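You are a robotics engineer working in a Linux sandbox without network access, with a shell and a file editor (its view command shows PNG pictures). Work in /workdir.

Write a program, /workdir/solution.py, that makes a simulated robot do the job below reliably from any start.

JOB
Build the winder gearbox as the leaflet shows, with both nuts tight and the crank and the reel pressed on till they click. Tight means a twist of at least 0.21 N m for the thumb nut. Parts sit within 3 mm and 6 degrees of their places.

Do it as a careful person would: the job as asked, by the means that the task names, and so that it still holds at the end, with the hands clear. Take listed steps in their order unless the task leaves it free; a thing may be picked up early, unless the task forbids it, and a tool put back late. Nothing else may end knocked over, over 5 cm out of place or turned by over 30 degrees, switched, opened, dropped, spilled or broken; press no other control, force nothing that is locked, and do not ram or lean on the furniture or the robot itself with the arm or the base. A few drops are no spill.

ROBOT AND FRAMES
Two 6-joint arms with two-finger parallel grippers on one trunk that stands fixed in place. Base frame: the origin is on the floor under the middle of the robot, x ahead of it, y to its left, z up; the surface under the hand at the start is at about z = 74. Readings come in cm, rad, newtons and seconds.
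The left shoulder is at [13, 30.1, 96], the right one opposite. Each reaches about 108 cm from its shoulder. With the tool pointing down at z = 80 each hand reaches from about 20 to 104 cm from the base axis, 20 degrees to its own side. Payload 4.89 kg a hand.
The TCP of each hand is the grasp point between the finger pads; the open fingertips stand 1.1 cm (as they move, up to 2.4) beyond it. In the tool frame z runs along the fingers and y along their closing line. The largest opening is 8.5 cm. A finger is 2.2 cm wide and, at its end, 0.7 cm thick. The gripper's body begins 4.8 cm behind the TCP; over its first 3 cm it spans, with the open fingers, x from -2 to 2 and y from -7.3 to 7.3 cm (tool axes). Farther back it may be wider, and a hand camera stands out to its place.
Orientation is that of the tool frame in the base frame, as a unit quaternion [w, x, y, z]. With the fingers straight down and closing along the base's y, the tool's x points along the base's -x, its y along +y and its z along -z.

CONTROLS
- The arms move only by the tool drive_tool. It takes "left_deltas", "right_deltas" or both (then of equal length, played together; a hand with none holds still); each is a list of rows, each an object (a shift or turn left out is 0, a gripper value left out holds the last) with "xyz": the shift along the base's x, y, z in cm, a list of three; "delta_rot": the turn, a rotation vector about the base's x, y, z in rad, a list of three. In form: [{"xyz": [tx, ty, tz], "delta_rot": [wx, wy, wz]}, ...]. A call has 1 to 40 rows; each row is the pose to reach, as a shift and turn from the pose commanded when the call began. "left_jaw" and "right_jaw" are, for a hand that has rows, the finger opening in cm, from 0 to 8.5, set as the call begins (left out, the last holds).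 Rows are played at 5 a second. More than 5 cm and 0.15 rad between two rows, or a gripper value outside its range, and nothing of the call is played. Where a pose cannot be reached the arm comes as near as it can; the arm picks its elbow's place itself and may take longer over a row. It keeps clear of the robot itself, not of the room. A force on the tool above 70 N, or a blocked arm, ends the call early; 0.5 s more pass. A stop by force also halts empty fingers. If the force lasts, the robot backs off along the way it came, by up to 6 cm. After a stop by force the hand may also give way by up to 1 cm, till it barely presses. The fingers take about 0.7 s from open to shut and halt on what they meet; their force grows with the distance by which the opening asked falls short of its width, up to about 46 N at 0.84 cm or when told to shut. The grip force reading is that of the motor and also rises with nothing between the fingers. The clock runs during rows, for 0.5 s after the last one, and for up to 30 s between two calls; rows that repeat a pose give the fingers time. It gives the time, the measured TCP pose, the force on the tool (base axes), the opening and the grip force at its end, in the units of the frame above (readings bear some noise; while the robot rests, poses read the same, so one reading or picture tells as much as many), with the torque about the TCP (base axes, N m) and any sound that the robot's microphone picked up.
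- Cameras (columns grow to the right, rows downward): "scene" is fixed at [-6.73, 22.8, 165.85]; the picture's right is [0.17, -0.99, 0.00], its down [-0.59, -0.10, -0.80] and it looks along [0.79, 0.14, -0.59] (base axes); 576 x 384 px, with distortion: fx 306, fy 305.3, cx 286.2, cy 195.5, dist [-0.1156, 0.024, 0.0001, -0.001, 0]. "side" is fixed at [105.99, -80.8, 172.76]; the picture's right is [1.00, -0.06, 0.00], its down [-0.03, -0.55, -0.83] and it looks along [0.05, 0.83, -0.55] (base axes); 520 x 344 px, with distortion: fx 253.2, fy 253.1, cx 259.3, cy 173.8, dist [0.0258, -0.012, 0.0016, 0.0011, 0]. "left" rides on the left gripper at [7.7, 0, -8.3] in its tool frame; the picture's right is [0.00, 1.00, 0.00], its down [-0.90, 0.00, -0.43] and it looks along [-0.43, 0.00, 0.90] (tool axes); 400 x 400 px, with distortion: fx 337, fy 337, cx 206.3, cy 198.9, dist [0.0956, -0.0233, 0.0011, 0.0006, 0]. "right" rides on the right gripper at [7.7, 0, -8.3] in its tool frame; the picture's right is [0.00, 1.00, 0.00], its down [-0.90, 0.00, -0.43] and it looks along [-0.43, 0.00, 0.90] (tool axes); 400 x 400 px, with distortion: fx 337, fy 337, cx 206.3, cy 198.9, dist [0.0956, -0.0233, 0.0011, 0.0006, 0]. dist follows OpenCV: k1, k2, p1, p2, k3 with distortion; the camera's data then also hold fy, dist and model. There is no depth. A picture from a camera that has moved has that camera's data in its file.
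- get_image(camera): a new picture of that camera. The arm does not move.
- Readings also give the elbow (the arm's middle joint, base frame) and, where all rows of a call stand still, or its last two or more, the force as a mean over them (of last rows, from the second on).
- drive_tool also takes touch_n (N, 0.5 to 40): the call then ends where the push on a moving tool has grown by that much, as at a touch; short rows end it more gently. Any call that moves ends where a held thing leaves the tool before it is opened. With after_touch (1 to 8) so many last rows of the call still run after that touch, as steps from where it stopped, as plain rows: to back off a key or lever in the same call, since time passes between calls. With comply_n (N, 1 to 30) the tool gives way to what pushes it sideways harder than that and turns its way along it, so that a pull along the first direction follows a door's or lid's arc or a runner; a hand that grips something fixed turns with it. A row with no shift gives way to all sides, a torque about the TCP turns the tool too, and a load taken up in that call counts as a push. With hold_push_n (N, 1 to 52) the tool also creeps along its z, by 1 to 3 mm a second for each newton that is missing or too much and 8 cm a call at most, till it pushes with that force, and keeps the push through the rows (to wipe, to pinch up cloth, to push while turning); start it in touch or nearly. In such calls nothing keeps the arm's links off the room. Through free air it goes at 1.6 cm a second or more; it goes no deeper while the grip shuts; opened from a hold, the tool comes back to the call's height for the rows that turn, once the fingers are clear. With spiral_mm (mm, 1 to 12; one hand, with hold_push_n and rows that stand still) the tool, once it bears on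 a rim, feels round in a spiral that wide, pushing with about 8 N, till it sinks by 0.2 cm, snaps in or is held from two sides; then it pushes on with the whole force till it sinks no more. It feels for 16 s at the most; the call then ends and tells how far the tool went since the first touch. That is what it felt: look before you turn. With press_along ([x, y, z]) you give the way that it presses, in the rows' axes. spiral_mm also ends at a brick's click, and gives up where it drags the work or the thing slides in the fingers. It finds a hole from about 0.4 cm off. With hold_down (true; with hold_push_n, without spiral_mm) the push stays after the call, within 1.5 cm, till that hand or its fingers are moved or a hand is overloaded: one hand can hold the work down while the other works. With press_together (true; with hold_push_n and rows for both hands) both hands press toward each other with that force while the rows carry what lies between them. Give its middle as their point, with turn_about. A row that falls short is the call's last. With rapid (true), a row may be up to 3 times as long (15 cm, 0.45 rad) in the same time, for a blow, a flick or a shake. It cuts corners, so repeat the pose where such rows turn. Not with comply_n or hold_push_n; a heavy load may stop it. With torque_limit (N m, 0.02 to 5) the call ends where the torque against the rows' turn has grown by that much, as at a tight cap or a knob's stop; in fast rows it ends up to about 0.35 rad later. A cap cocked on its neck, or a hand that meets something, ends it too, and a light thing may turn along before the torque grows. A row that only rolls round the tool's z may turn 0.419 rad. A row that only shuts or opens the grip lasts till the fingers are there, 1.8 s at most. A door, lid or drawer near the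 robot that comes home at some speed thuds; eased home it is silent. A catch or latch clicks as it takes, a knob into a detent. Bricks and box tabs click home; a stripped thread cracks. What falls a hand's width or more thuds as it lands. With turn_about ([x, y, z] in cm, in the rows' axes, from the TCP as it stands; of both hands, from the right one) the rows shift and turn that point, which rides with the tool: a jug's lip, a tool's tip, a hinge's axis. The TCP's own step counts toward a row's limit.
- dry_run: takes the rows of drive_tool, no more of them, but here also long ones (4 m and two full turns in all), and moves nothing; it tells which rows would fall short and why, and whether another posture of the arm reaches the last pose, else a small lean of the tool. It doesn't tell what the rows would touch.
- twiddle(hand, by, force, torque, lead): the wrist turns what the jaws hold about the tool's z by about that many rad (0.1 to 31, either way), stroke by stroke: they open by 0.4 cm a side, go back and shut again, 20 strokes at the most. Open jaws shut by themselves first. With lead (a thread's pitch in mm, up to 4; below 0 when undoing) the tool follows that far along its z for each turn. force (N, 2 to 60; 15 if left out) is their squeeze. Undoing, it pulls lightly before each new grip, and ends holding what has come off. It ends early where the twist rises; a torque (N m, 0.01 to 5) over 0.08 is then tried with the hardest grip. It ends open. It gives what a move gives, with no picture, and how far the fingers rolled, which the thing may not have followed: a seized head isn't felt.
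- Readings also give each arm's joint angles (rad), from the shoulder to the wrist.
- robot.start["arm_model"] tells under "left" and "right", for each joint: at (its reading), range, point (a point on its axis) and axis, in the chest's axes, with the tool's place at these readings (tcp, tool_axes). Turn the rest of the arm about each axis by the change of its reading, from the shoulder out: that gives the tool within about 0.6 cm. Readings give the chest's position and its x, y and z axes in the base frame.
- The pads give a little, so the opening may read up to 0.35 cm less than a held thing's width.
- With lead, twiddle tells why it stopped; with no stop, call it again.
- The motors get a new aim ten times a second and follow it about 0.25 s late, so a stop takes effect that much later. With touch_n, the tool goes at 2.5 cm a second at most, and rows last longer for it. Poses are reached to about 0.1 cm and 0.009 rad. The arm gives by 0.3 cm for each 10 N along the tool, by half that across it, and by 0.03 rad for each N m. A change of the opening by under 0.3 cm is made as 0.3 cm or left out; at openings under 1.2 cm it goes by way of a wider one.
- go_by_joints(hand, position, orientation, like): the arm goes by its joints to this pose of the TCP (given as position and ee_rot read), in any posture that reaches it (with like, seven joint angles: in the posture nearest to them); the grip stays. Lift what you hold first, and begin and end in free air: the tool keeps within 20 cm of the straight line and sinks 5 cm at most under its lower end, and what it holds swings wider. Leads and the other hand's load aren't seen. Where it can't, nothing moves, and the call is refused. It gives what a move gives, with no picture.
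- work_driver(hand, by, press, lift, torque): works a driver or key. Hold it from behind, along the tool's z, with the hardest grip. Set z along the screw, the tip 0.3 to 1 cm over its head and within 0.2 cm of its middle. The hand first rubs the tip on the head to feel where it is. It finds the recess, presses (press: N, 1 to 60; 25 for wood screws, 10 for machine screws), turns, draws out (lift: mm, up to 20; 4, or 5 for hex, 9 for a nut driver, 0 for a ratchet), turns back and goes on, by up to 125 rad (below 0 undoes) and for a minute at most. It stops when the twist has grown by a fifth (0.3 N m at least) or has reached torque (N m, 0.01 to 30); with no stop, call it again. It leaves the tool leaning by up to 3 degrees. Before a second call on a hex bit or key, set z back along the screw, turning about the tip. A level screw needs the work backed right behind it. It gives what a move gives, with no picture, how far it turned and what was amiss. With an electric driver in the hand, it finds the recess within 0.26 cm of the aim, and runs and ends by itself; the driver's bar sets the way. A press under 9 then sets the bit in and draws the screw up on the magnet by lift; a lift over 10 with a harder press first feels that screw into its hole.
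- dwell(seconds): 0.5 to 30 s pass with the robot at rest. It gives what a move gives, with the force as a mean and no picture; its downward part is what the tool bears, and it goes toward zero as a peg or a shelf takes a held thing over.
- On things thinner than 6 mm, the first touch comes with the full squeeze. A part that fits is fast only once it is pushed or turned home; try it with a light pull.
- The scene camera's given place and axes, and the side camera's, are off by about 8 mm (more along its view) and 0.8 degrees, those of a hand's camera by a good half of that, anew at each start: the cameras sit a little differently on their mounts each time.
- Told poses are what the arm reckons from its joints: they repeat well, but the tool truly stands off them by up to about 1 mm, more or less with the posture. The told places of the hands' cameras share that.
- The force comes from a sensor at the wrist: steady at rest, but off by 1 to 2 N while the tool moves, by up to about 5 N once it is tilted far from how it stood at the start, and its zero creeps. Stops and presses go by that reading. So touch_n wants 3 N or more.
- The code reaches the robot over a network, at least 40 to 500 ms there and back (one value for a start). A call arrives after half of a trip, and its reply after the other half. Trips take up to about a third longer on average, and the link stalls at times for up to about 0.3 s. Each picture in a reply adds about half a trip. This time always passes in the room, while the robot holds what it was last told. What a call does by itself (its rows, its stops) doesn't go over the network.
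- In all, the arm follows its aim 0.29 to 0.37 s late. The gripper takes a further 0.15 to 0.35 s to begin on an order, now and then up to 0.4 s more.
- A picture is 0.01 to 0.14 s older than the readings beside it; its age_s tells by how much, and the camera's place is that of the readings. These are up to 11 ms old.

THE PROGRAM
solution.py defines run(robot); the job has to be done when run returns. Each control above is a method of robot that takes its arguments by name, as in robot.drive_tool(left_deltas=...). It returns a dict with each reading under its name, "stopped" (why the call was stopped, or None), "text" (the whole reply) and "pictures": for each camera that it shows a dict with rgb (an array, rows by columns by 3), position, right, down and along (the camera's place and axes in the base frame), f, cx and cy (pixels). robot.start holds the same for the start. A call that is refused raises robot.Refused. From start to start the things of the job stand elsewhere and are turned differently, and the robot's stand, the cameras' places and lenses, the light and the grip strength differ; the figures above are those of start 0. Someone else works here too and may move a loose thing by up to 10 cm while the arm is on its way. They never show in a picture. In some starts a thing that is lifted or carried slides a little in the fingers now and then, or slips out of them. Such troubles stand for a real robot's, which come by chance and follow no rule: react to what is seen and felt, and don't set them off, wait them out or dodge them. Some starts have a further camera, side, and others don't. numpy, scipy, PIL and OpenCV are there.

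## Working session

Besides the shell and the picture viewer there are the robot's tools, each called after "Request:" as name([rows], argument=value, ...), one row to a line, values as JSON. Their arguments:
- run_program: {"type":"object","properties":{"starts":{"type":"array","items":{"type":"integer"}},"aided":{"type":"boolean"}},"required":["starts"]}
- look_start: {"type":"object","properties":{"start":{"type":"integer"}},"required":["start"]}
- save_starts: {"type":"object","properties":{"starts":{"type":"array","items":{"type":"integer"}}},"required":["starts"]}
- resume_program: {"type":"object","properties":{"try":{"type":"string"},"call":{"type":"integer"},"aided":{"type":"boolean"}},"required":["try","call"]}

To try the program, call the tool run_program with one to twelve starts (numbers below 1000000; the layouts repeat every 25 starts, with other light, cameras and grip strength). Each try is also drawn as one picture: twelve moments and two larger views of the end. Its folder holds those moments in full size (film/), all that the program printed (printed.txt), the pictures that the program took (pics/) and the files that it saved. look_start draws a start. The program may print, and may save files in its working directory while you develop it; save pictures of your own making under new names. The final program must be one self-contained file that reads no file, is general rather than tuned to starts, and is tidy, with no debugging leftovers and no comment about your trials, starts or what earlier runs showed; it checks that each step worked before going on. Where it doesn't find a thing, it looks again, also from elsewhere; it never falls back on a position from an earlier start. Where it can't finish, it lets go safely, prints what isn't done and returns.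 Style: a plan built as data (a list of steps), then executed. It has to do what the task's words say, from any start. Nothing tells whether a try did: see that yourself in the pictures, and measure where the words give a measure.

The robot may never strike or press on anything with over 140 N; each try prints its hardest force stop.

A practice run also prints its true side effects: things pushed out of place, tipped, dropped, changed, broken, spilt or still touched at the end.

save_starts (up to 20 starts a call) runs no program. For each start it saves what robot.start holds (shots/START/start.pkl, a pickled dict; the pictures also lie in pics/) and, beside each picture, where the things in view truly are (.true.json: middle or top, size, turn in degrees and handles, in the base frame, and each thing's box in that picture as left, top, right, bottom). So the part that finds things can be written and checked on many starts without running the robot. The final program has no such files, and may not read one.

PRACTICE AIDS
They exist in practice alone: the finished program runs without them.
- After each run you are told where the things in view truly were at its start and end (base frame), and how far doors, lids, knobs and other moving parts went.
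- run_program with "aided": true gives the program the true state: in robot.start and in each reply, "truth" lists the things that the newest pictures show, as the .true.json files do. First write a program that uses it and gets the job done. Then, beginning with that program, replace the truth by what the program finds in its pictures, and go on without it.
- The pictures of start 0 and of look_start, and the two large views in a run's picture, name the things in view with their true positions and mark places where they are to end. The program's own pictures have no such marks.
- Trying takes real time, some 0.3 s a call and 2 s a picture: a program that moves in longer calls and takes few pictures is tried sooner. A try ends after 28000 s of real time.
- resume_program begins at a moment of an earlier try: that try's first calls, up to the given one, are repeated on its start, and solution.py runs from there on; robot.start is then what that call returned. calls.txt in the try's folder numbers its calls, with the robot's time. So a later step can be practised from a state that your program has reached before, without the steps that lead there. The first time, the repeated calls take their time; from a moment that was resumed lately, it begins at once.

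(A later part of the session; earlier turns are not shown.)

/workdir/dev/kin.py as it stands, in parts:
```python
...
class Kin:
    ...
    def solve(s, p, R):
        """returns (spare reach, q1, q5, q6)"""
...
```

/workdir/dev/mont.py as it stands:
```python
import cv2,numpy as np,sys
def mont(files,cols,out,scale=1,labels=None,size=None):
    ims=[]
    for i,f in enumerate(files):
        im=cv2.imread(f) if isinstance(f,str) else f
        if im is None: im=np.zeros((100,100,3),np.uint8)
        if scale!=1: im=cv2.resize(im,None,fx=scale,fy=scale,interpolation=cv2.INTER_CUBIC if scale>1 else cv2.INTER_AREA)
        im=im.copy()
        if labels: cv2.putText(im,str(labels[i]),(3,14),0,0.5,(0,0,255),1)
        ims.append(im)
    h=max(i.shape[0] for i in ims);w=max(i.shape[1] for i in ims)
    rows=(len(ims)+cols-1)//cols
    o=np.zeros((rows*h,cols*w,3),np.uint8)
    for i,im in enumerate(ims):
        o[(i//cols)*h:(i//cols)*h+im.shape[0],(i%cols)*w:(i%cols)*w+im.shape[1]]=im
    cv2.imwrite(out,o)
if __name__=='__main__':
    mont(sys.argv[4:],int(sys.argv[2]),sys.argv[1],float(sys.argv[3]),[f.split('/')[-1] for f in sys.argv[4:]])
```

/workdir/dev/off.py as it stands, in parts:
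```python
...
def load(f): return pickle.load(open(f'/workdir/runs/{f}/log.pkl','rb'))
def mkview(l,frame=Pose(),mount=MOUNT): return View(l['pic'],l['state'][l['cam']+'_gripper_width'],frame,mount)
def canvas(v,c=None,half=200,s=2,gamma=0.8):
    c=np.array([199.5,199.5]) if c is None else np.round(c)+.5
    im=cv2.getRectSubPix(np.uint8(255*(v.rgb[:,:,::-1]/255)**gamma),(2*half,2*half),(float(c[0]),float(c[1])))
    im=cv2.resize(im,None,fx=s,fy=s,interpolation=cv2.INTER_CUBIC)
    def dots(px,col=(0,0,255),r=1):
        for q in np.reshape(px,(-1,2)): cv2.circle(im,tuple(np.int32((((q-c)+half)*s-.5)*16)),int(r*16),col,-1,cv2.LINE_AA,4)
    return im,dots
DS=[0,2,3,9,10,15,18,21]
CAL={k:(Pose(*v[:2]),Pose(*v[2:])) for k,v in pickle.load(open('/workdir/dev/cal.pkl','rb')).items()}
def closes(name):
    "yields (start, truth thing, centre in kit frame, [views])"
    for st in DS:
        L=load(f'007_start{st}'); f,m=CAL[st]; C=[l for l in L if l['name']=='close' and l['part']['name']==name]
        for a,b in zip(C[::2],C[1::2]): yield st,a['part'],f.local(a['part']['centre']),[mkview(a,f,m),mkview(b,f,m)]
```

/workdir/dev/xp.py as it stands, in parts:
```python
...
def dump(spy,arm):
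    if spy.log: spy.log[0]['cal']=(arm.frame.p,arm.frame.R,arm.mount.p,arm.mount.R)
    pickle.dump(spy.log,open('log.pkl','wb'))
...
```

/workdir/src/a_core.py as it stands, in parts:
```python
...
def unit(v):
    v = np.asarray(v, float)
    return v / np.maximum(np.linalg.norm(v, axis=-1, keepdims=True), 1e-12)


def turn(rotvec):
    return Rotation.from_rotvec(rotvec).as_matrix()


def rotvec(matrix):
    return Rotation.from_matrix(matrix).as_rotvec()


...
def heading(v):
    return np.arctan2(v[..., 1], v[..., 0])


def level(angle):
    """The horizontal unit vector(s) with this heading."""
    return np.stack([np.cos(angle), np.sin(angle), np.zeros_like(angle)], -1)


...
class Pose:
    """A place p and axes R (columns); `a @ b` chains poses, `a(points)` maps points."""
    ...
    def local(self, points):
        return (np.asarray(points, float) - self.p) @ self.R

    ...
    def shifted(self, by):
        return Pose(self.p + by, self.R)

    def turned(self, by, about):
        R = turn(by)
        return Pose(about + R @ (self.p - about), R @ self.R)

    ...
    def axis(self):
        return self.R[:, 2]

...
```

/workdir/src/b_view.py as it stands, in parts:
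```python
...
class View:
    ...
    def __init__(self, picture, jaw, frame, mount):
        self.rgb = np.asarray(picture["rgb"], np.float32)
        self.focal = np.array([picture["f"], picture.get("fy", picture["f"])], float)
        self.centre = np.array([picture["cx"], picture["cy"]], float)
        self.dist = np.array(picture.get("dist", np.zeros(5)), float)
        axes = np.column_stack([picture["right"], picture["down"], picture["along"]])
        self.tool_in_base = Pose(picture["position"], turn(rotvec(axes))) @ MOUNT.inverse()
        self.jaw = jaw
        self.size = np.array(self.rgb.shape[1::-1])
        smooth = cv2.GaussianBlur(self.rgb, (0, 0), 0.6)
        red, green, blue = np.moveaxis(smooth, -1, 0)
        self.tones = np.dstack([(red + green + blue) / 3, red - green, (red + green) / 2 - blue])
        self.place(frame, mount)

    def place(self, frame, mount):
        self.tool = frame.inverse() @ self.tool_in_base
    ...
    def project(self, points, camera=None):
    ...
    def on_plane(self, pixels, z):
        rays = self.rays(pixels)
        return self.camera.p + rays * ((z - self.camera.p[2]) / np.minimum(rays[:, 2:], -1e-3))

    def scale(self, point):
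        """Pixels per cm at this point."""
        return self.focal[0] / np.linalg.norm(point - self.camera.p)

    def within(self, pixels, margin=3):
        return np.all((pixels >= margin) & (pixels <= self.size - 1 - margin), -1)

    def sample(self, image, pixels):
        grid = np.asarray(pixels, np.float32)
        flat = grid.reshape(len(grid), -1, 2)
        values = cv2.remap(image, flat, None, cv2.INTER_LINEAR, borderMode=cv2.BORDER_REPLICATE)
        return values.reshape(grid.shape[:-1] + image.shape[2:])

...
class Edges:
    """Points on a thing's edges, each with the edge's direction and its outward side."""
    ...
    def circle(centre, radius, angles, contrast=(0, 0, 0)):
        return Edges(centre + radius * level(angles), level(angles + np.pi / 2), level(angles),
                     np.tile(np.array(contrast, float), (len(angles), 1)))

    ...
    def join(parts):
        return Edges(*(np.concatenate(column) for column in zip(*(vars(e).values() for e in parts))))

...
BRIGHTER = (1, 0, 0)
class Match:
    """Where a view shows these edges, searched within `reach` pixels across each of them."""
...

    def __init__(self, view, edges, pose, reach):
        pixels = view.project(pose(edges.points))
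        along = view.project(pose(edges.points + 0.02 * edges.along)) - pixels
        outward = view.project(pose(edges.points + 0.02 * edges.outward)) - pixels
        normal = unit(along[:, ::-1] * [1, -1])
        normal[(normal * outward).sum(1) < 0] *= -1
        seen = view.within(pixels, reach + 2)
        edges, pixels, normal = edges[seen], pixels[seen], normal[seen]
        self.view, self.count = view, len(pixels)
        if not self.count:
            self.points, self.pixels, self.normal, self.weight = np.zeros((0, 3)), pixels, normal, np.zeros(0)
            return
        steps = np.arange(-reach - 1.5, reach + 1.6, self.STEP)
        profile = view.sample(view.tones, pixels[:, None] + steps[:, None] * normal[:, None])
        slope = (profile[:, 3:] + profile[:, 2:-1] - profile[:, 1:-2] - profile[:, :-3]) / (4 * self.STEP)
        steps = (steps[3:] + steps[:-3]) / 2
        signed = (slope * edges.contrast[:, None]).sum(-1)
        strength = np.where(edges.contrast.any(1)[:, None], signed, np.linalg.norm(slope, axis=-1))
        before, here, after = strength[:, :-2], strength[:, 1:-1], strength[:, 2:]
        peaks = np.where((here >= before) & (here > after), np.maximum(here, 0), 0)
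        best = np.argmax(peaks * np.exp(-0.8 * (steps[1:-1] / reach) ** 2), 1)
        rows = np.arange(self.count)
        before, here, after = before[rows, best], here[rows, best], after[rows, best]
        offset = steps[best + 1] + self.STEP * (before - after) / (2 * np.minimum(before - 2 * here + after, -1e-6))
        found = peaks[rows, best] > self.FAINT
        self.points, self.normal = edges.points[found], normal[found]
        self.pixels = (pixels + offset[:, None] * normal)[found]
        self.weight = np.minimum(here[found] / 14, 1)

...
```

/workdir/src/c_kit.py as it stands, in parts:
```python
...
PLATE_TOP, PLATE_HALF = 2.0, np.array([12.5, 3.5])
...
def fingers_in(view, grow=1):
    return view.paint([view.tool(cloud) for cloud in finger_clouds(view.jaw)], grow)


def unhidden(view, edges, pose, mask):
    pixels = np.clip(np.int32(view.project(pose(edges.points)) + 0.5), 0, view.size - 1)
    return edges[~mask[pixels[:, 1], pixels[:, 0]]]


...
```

View /workdir/dev/a.png

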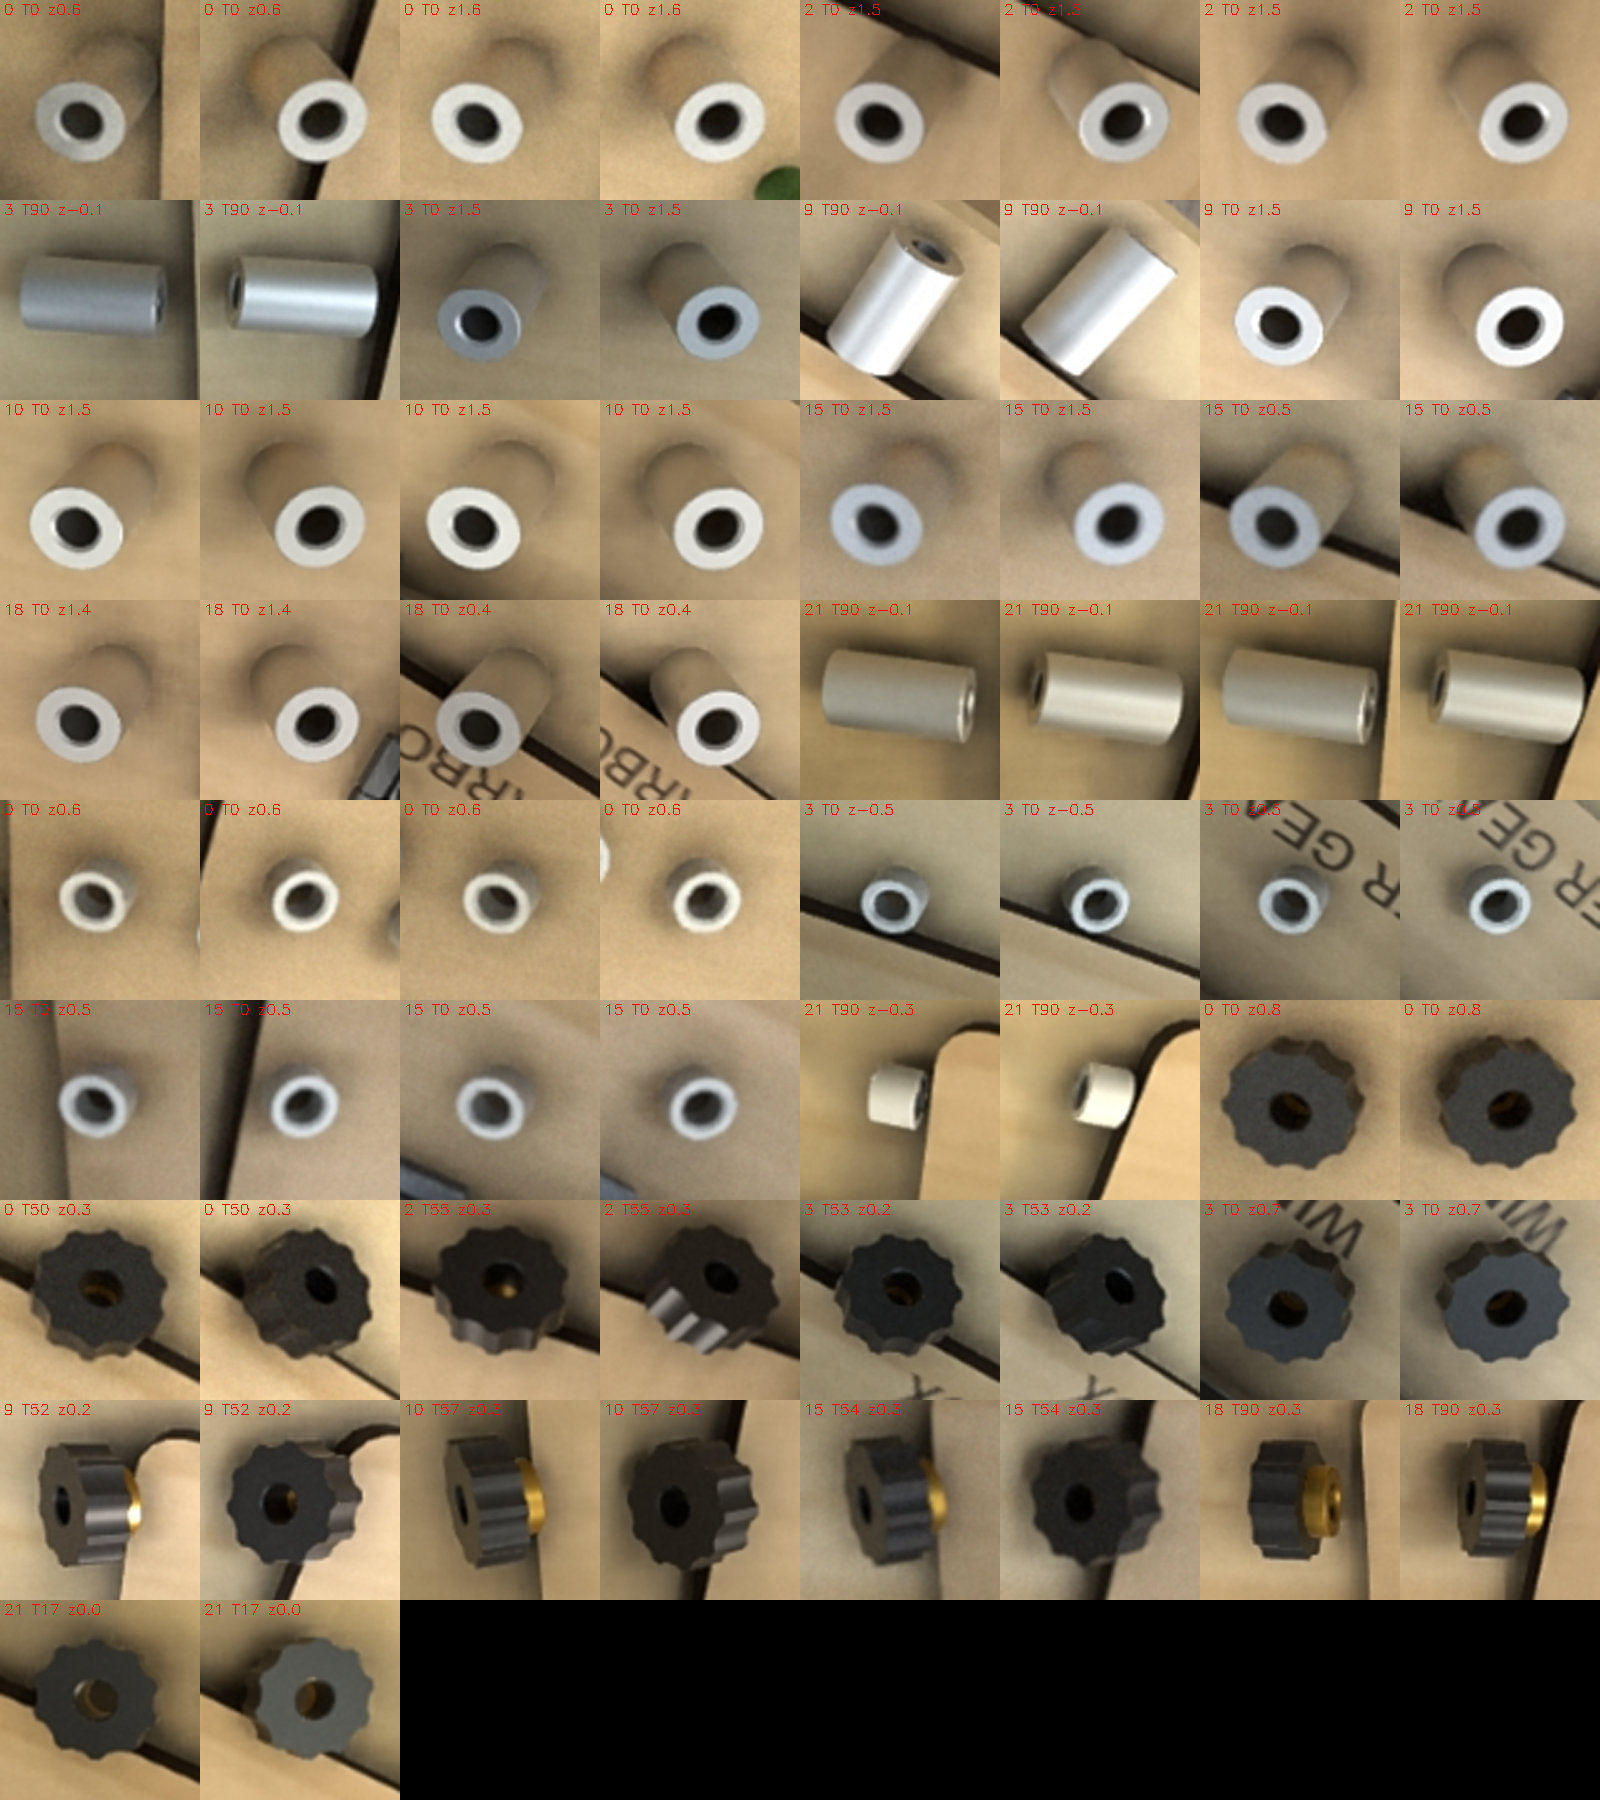

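```bash
cd /workdir; sed -i 's/)\[:,0\])/))/g' dev/t_col.py; python3 dev/t_col.py
```

```text
0 [5.12  0.146 0.272]
2 [4.995 0.165 0.279]
3 [4.955 0.08  0.195]
9 [5.262 0.135 0.218]
10 [5.142 0.144 0.264]
15 [5.081 0.109 0.186]
18 [5.068 0.164 0.27 ]
21 [5.111 0.166 0.341]
crank gear     10 [-1.24 -0.99 -0.88] [0.67 0.81 0.86] [0.04 0.08 0.11]
double gear    72 [-0.4  -0.19  0.02] [-0.    0.03  0.07] [0.32 0.68 0.94]
reel gear      30 [-0.69 -0.24 -0.04] [-0.57 -0.47 -0.26] [-0.75 -0.7  -0.51]
long spacer    24 [-0.67 -0.35 -0.07] [-0.78 -0.65 -0.34] [0.16 0.28 0.34]
short spacer   62 [0.15 0.39 0.68] [-0.14 -0.13 -0.08] [-0.24 -0.2  -0.14]
metal pillar   56 [0.17 0.38 0.66] [-0.16 -0.14 -0.11] [-0.26 -0.23 -0.2 ]
thumb nut      32 [-0.86 -0.67 -0.39] [-0.16 -0.14 -0.11] [-0.26 -0.23 -0.2 ]
take-up reel   16 [0.33 0.39 0.47] [-0.13 -0.12 -0.11] [-0.23 -0.21 -0.19]
crank          882 [-1.65 -0.35  0.1 ] [0.26 0.46 0.68] [0.13 0.49 1.03]
```

View /workdir/dev/a.png

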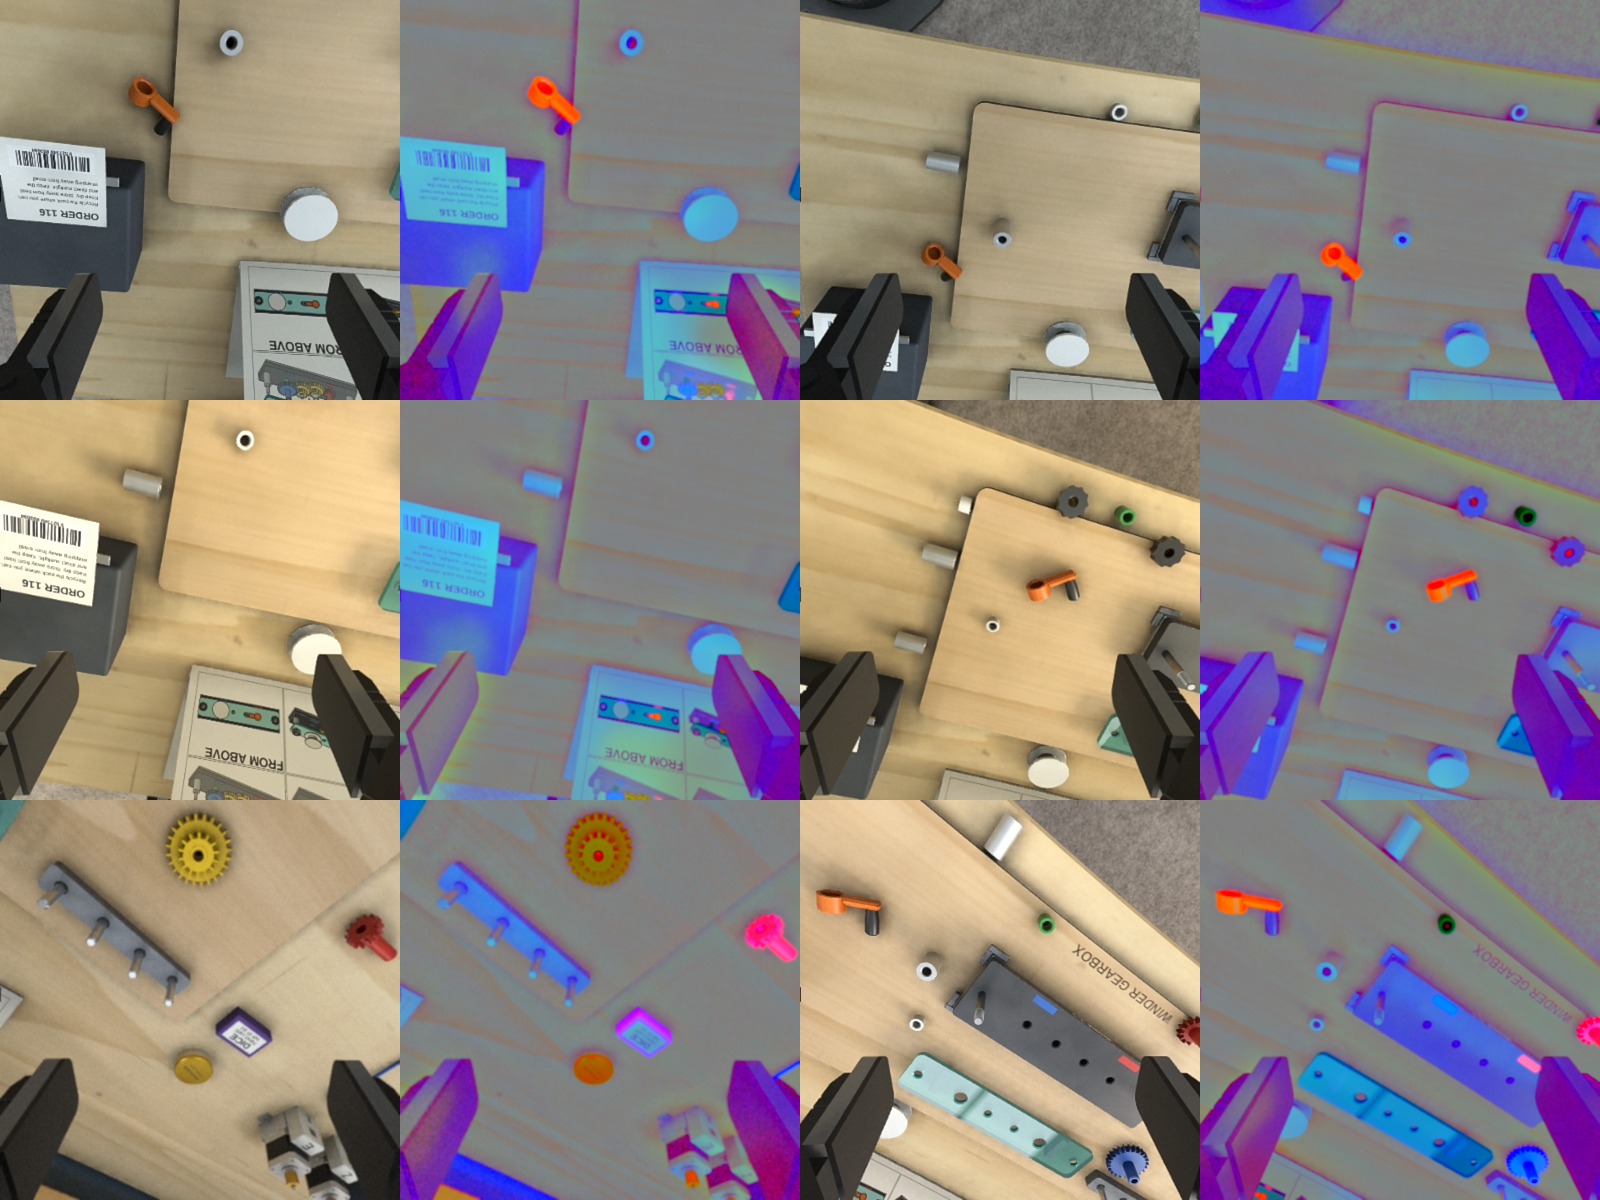

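```bash
cd /workdir; python3 - <<'E'
exec(open('/workdir/dev/off.py').read())
import json
for st in range(25):
    T=[]
    for f in glob.glob(f'shots/{st}/pics/*.true.json'):
        j=json.load(open(f)); T+= j if isinstance(j,list) else j.get('things',[])
    c=[t for t in T if t['name']=='acrylic cover']
    if not c: print(st,'no cover');continue
    K=turn(np.radians(c[0]['yaw'])*Z);o=np.array(c[0]['centre'])-12*K[:,1];o[2]=75
    seen=set();s=''
    for t in T:
        if t['name'] in('gearbox leaflet','label feeder','dice pack','badge tin') and t['name'] not in seen:
            seen.add(t['name']); s+=f" {t['name'][:7]} {((t['centre']-o)@K).round(0)} {round(t['yaw']-c[0]['yaw'])}"+(f" {t['size']} t{t.get('tilt')}" if st==0 else '')
    if st<6 or 'gearbox' in s: print(st,s)
print({t['name'] for st in DS for t in load(f'007_start{st}')[0]['known']})
for st in DS:
    L=load(f'007_start{st}');f,m=CAL[st]
    print(st,[(t['name'][:6],f.local(t['centre']).round(0).tolist(),t['size'],t['yaw']) for t in L[0]['known'] if t['name'] in('gearbox leaflet',)],[f.local(t['centre']).round(1).tolist()[:2] for t in L[0]['known'] if t['name'] in('dice pack','badge tin','label feeder')])
E
```

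```text
0  label f [42. 19.  3.] 0 [12.0, 11.8, 7.5] t0
1  label f [43. 19.  3.] 0
2 
3 
4 
5 
{'address label', 'badge tin', 'long spacer', 'crank gear', 'acrylic cover', 'thumb nut', 'steel axle', 'gearbox base', 'short spacer', 'crank', 'gearbox leaflet', 'metal pillar', 'dice pack', 'reel gear', 'take-up reel', 'gearbox kit board', 'double gear', 'label feeder'}
0 [] [[42.5, 19.1]]
2 [('gearbo', [1.0, 40.0, 12.0], [42.0, 19.3, 26.5], -177.0)] [[-40.1, 13.6], [42.4, 19.2]]
3 [('gearbo', [4.0, 34.0, 12.0], [42.0, 19.3, 26.5], -133.0)] [[-40.1, 13.4], [-40.1, 21.5], [42.4, 19.0]]
9 [] [[42.5, 19.0], [-40.1, 13.5]]
10 [] [[42.5, 19.1]]
15 [('gearbo', [-0.0, 38.0, 12.0], [42.0, 19.3, 26.5], -131.0)] [[-40.0, 13.4], [42.5, 19.1]]
18 [] []
21 [('gearbo', [8.0, 37.0, 12.0], [42.0, 19.3, 26.5], -135.0)] [[-40.0, 13.5], [42.5, 19.2]]
```

```bash
cd /workdir; python3 - <<'E'
import re
s=open('src/b_view.py').read()
s=s.replace('''    def __init__(self, view, edges, pose, reach):
''','''    def __init__(self, view, edges, pose, reach, image=None):
''').replace('''profile = view.sample(view.tones, pixels''','''profile = view.sample(view.tones if image is None else image, pixels''')
s=s.replace('''        self.place(frame, mount)

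    def place(''','''        self.shades = {}
        self.place(frame, mount)

    def place(''')
open('src/b_view.py','w').write(s)
E
cat > src/e_parts.py <<'E'
# ---------------------------------------------------------------- the parts

class Solid:
    """A box, or a cylinder along z, in its owner's frame."""

    def __init__(self, xs, ys, zs, colour=None, is_round=False):
        low, high = np.array([xs, ys, zs], float).T
        self.middle, self.half = (low + high) / 2, (high - low) / 2
        self.colour, self.is_round = colour, is_round
        if is_round:
            rim = level(np.linspace(0, 2 * np.pi, 32, endpoint=False))
        else:
            rim = np.array([[-1, -1, 0], [1, -1, 0], [1, 1, 0], [-1, 1, 0]])
        self.foot, self.head = (self.middle + (rim + end * Z) * self.half for end in (-1, 1))
        self.cloud = np.vstack([self.foot, self.head])

    def distance(self, points):
        """How far the points lie outside; below 0 inside."""
        beyond = np.abs(points - self.middle)
        if self.is_round:
            beyond = np.stack([np.hypot(beyond[..., 0], beyond[..., 1]), beyond[..., 2]], -1) - self.half[1:]
        else:
            beyond = beyond - self.half
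        return np.linalg.norm(np.maximum(beyond, 0), axis=-1) + np.minimum(beyond.max(-1), 0)


def disc(radius, foot, head, colour=None, x=0.0):
    return Solid((x - radius, x + radius), (-radius, radius), (foot, head), colour, True)


@dataclass(eq=False)
class Kind:
    """A kind of part.  Its frame has the origin in the middle of its underside and z along its bore."""
    name: str
    solids: list
    bores: tuple = (0.45, 0.45)     # the radius of the bore's mouth below and above
    gaps: float = 0.0               # the width of the gaps between its teeth or lobes
    reversible: bool = False        # either end may be up
    shiny: bool = False             # upright, its side looks like the wood around it

    def __post_init__(self):
        self.cloud = np.vstack([solid.cloud for solid in self.solids])
        self.height = self.cloud[:, 2].max()
        self.middle = (self.cloud.min(0) + self.cloud.max(0)) / 2
        self.radius = np.linalg.norm(self.cloud - self.middle, axis=1).max()
        self.colours = list(dict.fromkeys(solid.colour for solid in self.solids))
        self.is_round = all(solid.is_round and not solid.middle[0] for solid in self.solids)
        self.skin = np.vstack([solid.middle + (solid.cloud - solid.middle) * [across, across, along]
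                               for solid in self.solids
                               for across, along in ((1, 1), (0.7, 1), (0.35, 1), (1, 0.35))])

    def distance(self, points):
        return np.min([solid.distance(points) for solid in self.solids], 0)

    def stances(self):
        """Orientations spread over all the ways in which it may lie, upright first."""
        step = np.pi / 10 if self.is_round else np.pi / 6
        tilts = np.arange(0, (np.pi / 2 if self.reversible else np.pi) + 0.01, step)
        return [turn(azimuth * Z) @ turn(tilt * Y) @ turn(spin * Z) for tilt in tilts
                for azimuth in np.linspace(0, 2 * np.pi, max(1, round(16 * np.sin(tilt))), endpoint=False)
                for spin in np.arange(0, 0.1 if self.is_round else 6.2, step)]


AXLE = Kind("axle", [disc(0.4, 0, 5.0, "white")], (0, 0), reversible=True, shiny=True)
SHORT_SPACER = Kind("short spacer", [disc(0.7, 0, 1.0, "white")], reversible=True, shiny=True)
LONG_SPACER = Kind("long spacer", [disc(0.7, 0, 2.0, "green")], reversible=True)
PILLAR = Kind("pillar", [disc(0.9, 0, 3.1, "white")], reversible=True, shiny=True)
CRANK_GEAR = Kind("crank gear", [disc(1.55, 0, 0.8, "red"), disc(0.7, 0.8, 5.1, "red")], gaps=0.7)
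DOUBLE_GEAR = Kind("double gear", [disc(2.55, 0, 0.8, "yellow"), disc(1.55, 0.8, 1.8, "yellow"),
                                   disc(0.7, 1.8, 2.0, "yellow")], gaps=0.7)
REEL_GEAR = Kind("reel gear", [disc(2.55, 0, 0.8, "blue"), disc(0.7, 0.8, 3.1, "blue")], gaps=0.7)
NUT = Kind("thumb nut", [disc(1.36, 0.5, 1.5, "black"), disc(0.8, 0, 0.5, "yellow")], gaps=0.7)
REEL = Kind("reel", [disc(2.6, 1.95, 2.2, "white"), disc(2.6, 0, 0.25, "white"),
                     disc(1.5, 0.25, 1.95, "white")], (0.75, 0))
CRANK = Kind("crank", [disc(1.1, 0, 1.5, "orange"), Solid((1.0, 3.85), (-0.6, 0.6), (0.1, 0.7), "orange"),
                       disc(0.55, 0.7, 3.0, "black", 3.2)], (0.75, 0))
LOOSE_KINDS = (CRANK_GEAR, DOUBLE_GEAR, REEL_GEAR, SHORT_SPACER, LONG_SPACER, PILLAR, NUT, CRANK, REEL, AXLE)


@dataclass(eq=False)
class Thing:
    kind: Kind
    pose: Pose
    score: float = 1.0

    @property
    def middle(self):
        return self.pose(self.kind.middle)

    def clouds(self):
        return [self.pose(solid.cloud) for solid in self.kind.solids]


TABLE, BOARD = -1.0, Solid((-34, 34), (-10, 18), (-1, 0))
PLATE = Solid((-12.5, 12.5), (-3.5, 3.5), (0, PLATE_TOP))


def ground(points):
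    """The height of the table, the board or the plate under these points."""
    heights = np.full(points.shape[:-1], TABLE)
    for solid in (BOARD, PLATE):
        over = np.all(np.abs(points[..., :2] - solid.middle[:2]) < solid.half[:2], -1)
        heights[over] = solid.middle[2] + solid.half[2]
    return heights


def hovering(kind, points):
    """How far above the ground a part hangs whose skin has these points."""
    return (points[..., 2] - ground(points)).min(-1)
E
cat > src/f_see.py <<'E'
# ---------------------------------------------------------------- finding parts in pictures

def ramp(values, zero, one):
    return np.clip((values - zero) / (one - zero), 0, 1)


def log_tones(view):
    red, green, blue = np.moveaxis(np.log(cv2.GaussianBlur(view.rgb, (0, 0), 0.6) + 6), -1, 0)
    return np.dstack([(red + green + blue) / 3, red - green, green - blue])


def wood_hue(views):
    """The board's hue in this camera, from views of the plate."""
    spots = np.array([[x, y, 0] for x in range(-12, 13) for y in (-5.5, 6, 7, 8)])
    samples = []
    for view in views:
        pixels = view.project(spots)
        samples += list(view.sample(log_tones(view), pixels)[view.within(pixels) & (pixels[:, 1] < 250)])
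    return np.median(samples, 0)[1:]


def add_colours(view, hue):
    """Tells for each pixel how much it looks like each of the parts' colours, against the wood near it."""
    def spread(image, sigma):
        small = cv2.resize(image, None, fx=0.25, fy=0.25, interpolation=cv2.INTER_AREA)
        return cv2.resize(cv2.GaussianBlur(small, (0, 0), sigma / 4), tuple(view.size))

    tones = log_tones(view)
    wood = np.zeros_like(tones) + np.float32([np.percentile(tones[..., 0], 75), *hue])
    for tolerance, sigma in (((0.9, 0.08, 0.14), 40), ((0.6, 0.07, 0.11), 14)):
        weight = np.float32(np.all(np.abs(tones - wood) < tolerance, -1))
        wood = (spread(tones * weight[..., None], sigma) + 0.01 * wood) / (spread(weight, sigma)[..., None] + 0.01)
    light, u, v = np.moveaxis(tones - wood, -1, 0)
    neutral = ramp(u + v, -0.07, -0.25) * ramp(u, -0.38, -0.26) * ramp(v, -0.55, -0.4)
    view.colours = {
        "red": ramp(u, 0.12, 0.45) * ramp(v - 0.35 * u, 0.1, -0.05),
        "orange": ramp(u, 0.08, 0.28) * ramp(v - 0.35 * u, -0.08, 0.04),
        "yellow": ramp(v, 0.1, 0.36) * ramp(u, 0.32, 0.2) * ramp(u, -0.25, -0.12),
        "green": ramp(u, -0.1, -0.35) * ramp(v, -0.12, 0),
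        "blue": ramp(v, -0.25, -0.45) * ramp(u, -0.12, -0.22),
        "white": neutral * ramp(light, -0.65, -0.25),
        "black": np.maximum(neutral * ramp(light, -0.05, -0.35), ramp(light, -0.6, -1.0) * ramp(np.abs(u), 0.35, 0.2)),
        "wood": ramp(np.abs(u), 0.13, 0.07) * ramp(np.abs(v), 0.22, 0.12) * ramp(light, -0.9, -0.6)}
    view.hidden = fingers_in(view, 2)


def round_kernel(width):
    return cv2.getStructuringElement(cv2.MORPH_ELLIPSE, (int(width) // 2 * 2 + 1,) * 2)


def shade(view, colour, gaps):
    """A colour's map with gaps of so many pixels closed; undecided where the fingers are."""
    key = colour, int(gaps) // 2
    if key not in view.shades:
        image = np.where(view.hidden, 0, view.colours[colour]).astype(np.float32)
        view.shades[key] = np.where(view.hidden, 0.4, cv2.morphologyEx(image, cv2.MORPH_CLOSE, round_kernel(gaps)))
    return view.shades[key]


class Sketch:
    """How a part at some pose looks in a view: a small picture of its colours' numbers."""
    VAGUE, BORE = 8, 9

    def __init__(self, view, kind, pose):
        self.view, self.kind, self.pose = view, kind, pose
        self.scale = view.scale(pose(kind.middle))
        self.eye = pose.local(view.camera.p)
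        pieces = []
        for solid in sorted(kind.solids, key=lambda s: -np.linalg.norm(s.middle - self.eye)):
            number = 1 + kind.colours.index(solid.colour)
            if kind.shiny and abs(pose.axis[2]) > 0.6:
                pieces += [(solid.cloud, self.VAGUE), (solid.head if self.eye[2] > 0 else solid.foot, number)]
            else:
                pieces.append((solid.cloud, number))
        self.pieces = [(cloud, view.project(pose(cloud)), number) for cloud, number in pieces]
        pixels = np.vstack([piece[1] for piece in self.pieces])
        self.band = max(2, round(0.3 * self.scale))
        self.corner = np.int32(np.floor(pixels.min(0))) - self.band - 2
        self.numbers = np.zeros(np.int32(pixels.max(0) - self.corner + self.band + 3)[::-1], np.uint8)
        for _, pixels, number in self.pieces:
            self.fill(self.numbers, pixels, number)

    def fill(self, image, pixels, number):
        cv2.fillConvexPoly(image, cv2.convexHull(np.int32((pixels - self.corner) * 16)), number, shift=4)

    def mouth(self, count=24):
        """The rim of the bore, if the camera looks into it."""
        above = self.eye[2] > self.kind.middle[2]
        centre, radius = above * self.kind.height * Z, self.kind.bores[int(above)]
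        if not radius or unit(self.eye - centre)[2] * (1 if above else -1) < 0.3:
            return None
        return Edges.circle(centre, radius, np.linspace(0, 2 * np.pi, count, endpoint=False), BRIGHTER)

    def templates(self):
        """For each colour, the weights that count it for the part inside its outline and against it around."""
        numbers, mouth = self.numbers.copy(), self.mouth()
        if mouth is not None:
            self.fill(numbers, self.view.project(self.pose(mouth.points)), self.BORE if self.kind.shiny else self.VAGUE)
        around = cv2.dilate(np.uint8(numbers > 0), round_kernel(2 * self.band)) > (numbers > 0)
        against = around / max(around.sum(), 1)
        if (numbers == self.BORE).any():
            against = 0.7 * against + 0.3 * (numbers == self.BORE) / (numbers == self.BORE).sum()
        inside = max(np.sum((numbers > 0) & (numbers < self.VAGUE)), 1)
        return [np.float32((numbers == number) / inside - against * (1 if number == 1 else 0.3))
                for number in range(1, len(self.kind.colours) + 1)]

    def likeness(self, reach):
        """How well the picture matches the sketch for each shift of up to `reach` pixels: 1 at best."""
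        size = np.array(self.numbers.shape[::-1]) + 2 * reach
        centre = self.corner - reach + (size - 1) / 2
        total = 0
        for colour, template in zip(self.kind.colours, self.templates()):
            image = shade(self.view, colour, self.kind.gaps * self.scale)
            window = cv2.getRectSubPix(image, tuple(size), tuple(centre))
            total = total + cv2.matchTemplate(window, template, cv2.TM_CCORR)
        return total

    def outline(self, number):
        """The edges where the colour with this number ends."""
        def number_at(pixels):
            columns, rows = np.int32(pixels - self.corner + 0.5).T
            return self.numbers[rows, columns]

        parts = []
        for cloud, pixels, _ in (piece for piece in self.pieces if piece[2] == number):
            hull = cv2.convexHull(np.float32(pixels), returnPoints=False)[:, 0]
            hull = np.append(hull, hull[0])
            length = np.r_[0, np.cumsum(np.linalg.norm(np.diff(pixels[hull], axis=0), axis=1))]
            stations = np.arange(1, length[-1], max(2.0, length[-1] / 60))
            index = np.searchsorted(length, stations) - 1
            a, b = hull[index], hull[index + 1]
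            share = ((stations - length[index]) / np.diff(length)[index])[:, None]
            points, spots = cloud[a] + share * (cloud[b] - cloud[a]), pixels[a] + share * (pixels[b] - pixels[a])
            normal = unit((pixels[b] - pixels[a])[:, ::-1] * [1, -1])
            normal *= np.sign(((spots - pixels.mean(0)) * normal).sum(1, keepdims=True))
            edges = Edges(points, unit(cloud[b] - cloud[a]), unit(points - cloud.mean(0)),
                          np.tile([-1.0, 0, 0], (len(points), 1)))
            parts.append(edges[(number_at(spots - 1.2 * normal) == number) & (number_at(spots + 2 * normal) != number)])
        return Edges.join(parts)

    def matches(self, reach):
        view, found = self.view, []
        for number, colour in enumerate(self.kind.colours, 1):
            image = 100 * shade(view, colour, self.kind.gaps * self.scale)[..., None].repeat(3, -1)
            found.append(Match(view, unhidden(view, self.outline(number), self.pose, view.hidden), self.pose, reach, image))
        if self.mouth() is not None:
            found.append(Match(view, unhidden(view, self.mouth(), self.pose, view.hidden), self.pose, reach))
        return found


def nudged(kind, pose, step):
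    return pose.turned(step[3:], pose(kind.middle)).shifted(step[:3])


def refine(views, kind, pose, freedom, reaches=(0.4, 0.25, 0.15, 0.1)):
    """Fits a pose to the edges in the views.  Each row of `freedom` is a shift and turn that it may well be off by."""
    start, values = pose, np.zeros(len(freedom))
    for reach in reaches:
        sketches = [Sketch(view, kind, pose) for view in views]
        matches = [match for sketch in sketches for match in sketch.matches(max(reach * sketch.scale, 1.5))]
        weights = np.concatenate([match.weight for match in matches])

        def misses(v):
            moved = nudged(kind, start, v @ freedom)
            return np.concatenate([match.misses(moved) for match in matches])

        now = misses(values)
        slopes = np.column_stack([(misses(values + 0.01 * e) - now) / 0.01 for e in np.eye(len(values))])
        step = np.zeros(len(values))
        for _ in range(4):
            trust = 0.3 * weights / (1 + ((now + slopes @ step) / max(reach * sketches[0].scale / 3, 0.6)) ** 2)
            step = -np.linalg.solve(slopes.T * trust @ slopes + np.eye(len(values)), slopes.T * trust @ now + values)
        values = values + step
        pose = nudged(kind, start, values @ freedom)
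    return pose


def rating(views, kind, pose):
    """How well the views bear out the part at this pose: near 1 if they do, near 0 if not."""
    marks = []
    for view in views:
        sketch = Sketch(view, kind, pose)
        matches = sketch.matches(1.5)
        support = sum(match.support(pose) for match in matches) / (sum(match.count for match in matches) + 3)
        marks.append(0.7 * sketch.likeness(0)[0, 0] + 0.3 * support)
    return float(np.mean(marks))


ANYHOW = np.diag([0.4, 0.4, 0.3, 0.3, 0.3, 0.3])
UPRIGHT = ANYHOW[[0, 1, 5]]


def guesses(views, kind, pixel, span):
    """For each stance, the pose near this pixel of the first view that matches all the views best."""
    first, found = views[0], []
    heights = np.arange(TABLE, PLATE_TOP + 3, 0.2)
    along_ray = lambda spot: np.array([first.on_plane([spot], 0)[0]]) * (1 - heights / first.camera.p[2])[:, None] \
        + first.camera.p * (heights / first.camera.p[2])[:, None]
    anchor = first.on_plane([pixel], 1.0)[0]
    for R in kind.stances():
        pose = Pose(anchor - R @ kind.middle, R)
        likeness = Sketch(first, kind, pose).likeness(span)
        _, best, _, shift = cv2.minMaxLoc(likeness)
        found.append((best, R, first.project(anchor) + shift - span))
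    found.sort(key=lambda guess: -guess[0])
    upright = max((guess for guess in found if guess[1][2, 2] > 0.99), key=lambda guess: guess[0])
    rated = []
    for best, R, spot in [upright] + [guess for guess in found[:25] if guess is not upright]:
        middles = along_ray(spot)
        marks = np.full(len(middles), best)
        for view in views[1:]:
            middle = middles[10]
            reach = int(2.2 * view.scale(middle))
            likeness = Sketch(view, kind, Pose(middle - R @ kind.middle, R)).likeness(reach)
            marks += view.sample(likeness, view.project(middles) - view.project(middle) + reach)
        gap = hovering(kind, middles[:, None] + (kind.skin - kind.middle) @ R.T)
        marks = marks / len(views) - 0.08 * np.abs(gap)
        rated.append((marks.max(), Pose(middles[marks.argmax()] - R @ kind.middle, R)))
    return rated


def judge(views, kind, pose, standing):
    """The part as the views show it near this pose, standing flat on the ground or lying anyhow."""
    if standing:
        pose = Pose([*pose.p[:2], ground(pose.p)], turn(heading(pose.R[:, 0]) * Z))
    pose = refine(views, kind, pose, UPRIGHT if standing else ANYHOW)
    if kind.reversible and pose.axis[2] < 0:
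        pose = pose.turned(np.pi * pose.R[:, 0], pose(kind.middle))
    gap = abs(hovering(kind, pose(kind.skin)))
    return Thing(kind, pose, rating(views, kind, pose) + 0.04 * standing - 0.08 * max(gap - 0.15, 0))


def recognise(views, kind, pixel, span, least=0.35):
    """The part of this kind that the views show within `span` pixels of this pixel of the first, if any."""
    rated = guesses(views, kind, pixel, span)
    things, tried = [judge(views, kind, rated[0][1], True)] if rated[0][0] > least else [], []
    for mark, pose in sorted(rated, key=lambda guess: -guess[0]):
        apart = [np.linalg.norm(rotvec(other.R.T @ pose.R)) if not kind.is_round else
                 np.linalg.norm(other.axis - pose.axis) for other in tried]
        if mark > least and len(tried) < 4 and min(apart, default=1) > 0.55:
            tried.append(pose)
            things.append(judge(views, kind, pose, False))
    return max(things, key=lambda thing: thing.score, default=None)
E
cat >> dev/off.py <<'E'
NAMES={'crank gear':CRANK_GEAR,'double gear':DOUBLE_GEAR,'reel gear':REEL_GEAR,'short spacer':SHORT_SPACER,'long spacer':LONG_SPACER,'metal pillar':PILLAR,'thumb nut':NUT,'crank':CRANK,'take-up reel':REEL,'steel axle':AXLE}
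HUE={}
def hue_of(st):
    if st not in HUE: HUE[st]=wood_hue([mkview(l,*CAL[st]) for l in load(f'007_start{st}')[:4]])
    return HUE[st]
def overlay(v,kind,pose,half=None,s=None,gamma=.8):
    half=half or int(1.25*kind.radius*v.scale(pose(kind.middle))); im,d=canvas(v,v.project(pose(kind.middle)),half,s or 110/half,gamma); sk=Sketch(v,kind,pose)
    for k in range(len(kind.colours)): d(v.project(pose(sk.outline(k+1).points)),(255,0,255) if k==0 else (255,255,0),.8)
    if sk.mouth() is not None: d(v.project(pose(sk.mouth().points)),(0,255,0),.8)
    return im
E
cat > dev/t_rec.py <<'E'
exec(open('/workdir/dev/off.py').read())
ims=[];lab=[];FIT={}
for name in (sys.argv[1:] or [n for n in NAMES if n!='steel axle']):
    k=NAMES[name];o=[];t0=time.time();FIT[name]=[]
    for st,t,c,V in closes(name):
        for v in V: add_colours(v,hue_of(st))
        th=recognise(V,k,V[0].project(c)+[3,-2],15)
        if th is None: print(name,st,'none');continue
        e=th.middle-c; tl=np.degrees(th.pose.tilt); FIT[name].append((st,th.pose.p,th.pose.R))
        o.append((*e,tl-t['tilt'],th.score))
        if np.linalg.norm(e)>.25 or abs(tl-t['tilt'])>5 or th.score<.65: print('  ',name,st,e,'tilt',round(tl),t['tilt'],round(th.score,2))
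        if len(sys.argv)>1 and len(ims)<42: ims+=[overlay(v,k,th.pose) for v in V];lab+=[f'{st} {th.score:.2f} T{tl:.0f}/{t["tilt"]}']*2
    o=np.array(o);print(name,len(o),'med',np.median(o,0),'absmax',abs(o).max(0)[:4],'min score',o[:,4].min().round(2),'t',round((time.time()-t0)/len(o),2))
if ims: mont(ims,6,'dev/a.png',1,lab)
else: pickle.dump(FIT,open('dev/fit.pkl','wb'))
E
python3 dev/t_rec.py
```

```text
   crank gear 21 [-0.204 -0.14  -0.075] tilt 100 102 0.8
crank gear 8 med [-0.028 -0.011 -0.014  0.     0.768] absmax [0.204 0.14  0.119 1.869] min score 0.73 t 0.44
double gear 16 med [-0.014  0.014 -0.005  0.     0.818] absmax [0.086 0.134 0.129 2.889] min score 0.79 t 0.45
   reel gear 3 [-0.219 -0.077 -0.176] tilt 25 15 0.66
   reel gear 10 [ 0.043  0.169 -0.19 ] tilt 17 15 0.7
   reel gear 15 [-0.102  0.564 -0.071] tilt 6 16 0.64
reel gear 8 med [-0.003 -0.027  0.005  0.     0.698] absmax [ 0.219  0.564  0.19  10.17 ] min score 0.64 t 0.4
short spacer 16 med [-0.007 -0.005  0.019  0.     0.798] absmax [0.125 0.086 0.075 0.475] min score 0.75 t 0.24
   long spacer 0 [-0.077 -0.032 -0.033] tilt 5 0 0.74
long spacer 8 med [-0.033  0.029  0.022  0.     0.799] absmax [0.106 0.066 0.07  5.247] min score 0.74 t 0.24
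   metal pillar 3 [ 0.051 -0.067  0.001] tilt 90 90 0.61
   metal pillar 21 [-0.09  -0.081 -0.01 ] tilt 89 90 0.65
metal pillar 16 med [-0.014 -0.025  0.041  0.     0.866] absmax [0.09  0.096 0.107 1.251] min score 0.61 t 0.25
   thumb nut 2 [ 0.068 -0.041 -0.049] tilt 64 55 0.65
   thumb nut 10 [-0.002  0.051 -0.119] tilt 62 57 0.67
   thumb nut 15 [-0.048  0.    -0.067] tilt 59 54 0.67
   thumb nut 18 [-0.14  -0.058  0.212] tilt 86 90 0.64
   thumb nut 18 [-0.093  0.001  0.007] tilt 0 0 0.62
   thumb nut 21 [ 0.018 -0.009 -0.01 ] tilt 22 17 0.61
thumb nut 16 med [0.007 0.001 0.036 0.    0.672] absmax [0.14  0.071 0.212 8.644] min score 0.61 t 0.47
crank 8 med [ 0.029 -0.043  0.007  1.292  0.777] absmax [0.165 0.097 0.064 4.181] min score 0.74 t 1.83
take-up reel 8 med [-0.001  0.007  0.008  0.     0.929] absmax [0.129 0.069 0.092 1.313] min score 0.92 t 0.41
```

```bash
cd /workdir; cat > dev/ov.py <<'E'
exec(open('/workdir/dev/off.py').read())
FIT=pickle.load(open('dev/fit.pkl','rb'));ims=[];lab=[]
for arg in sys.argv[1:]:
    name,idx=arg.split(':');k=NAMES[name];C=list(closes(name))
    for i in map(int,idx.split(',')):
        st,t,c,V=C[i];_,p,R=FIT[name][i]
        for v in V: add_colours(v,hue_of(st)); ims.append(overlay(v,k,Pose(p,R),s=None)); lab.append(f'{st} T{np.degrees(Pose(p,R).tilt):.0f}/{t["tilt"]}')
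mont([cv2.resize(i,(264,264),interpolation=cv2.INTER_CUBIC) for i in ims],6,'dev/a.png',1,lab)
E
python3 dev/ov.py "reel gear:2,5,0" "crank gear:7,0,5" "double gear:0,1,5" "crank:2,3,4" "take-up reel:0,1,2"
```

```text
(no output)
```

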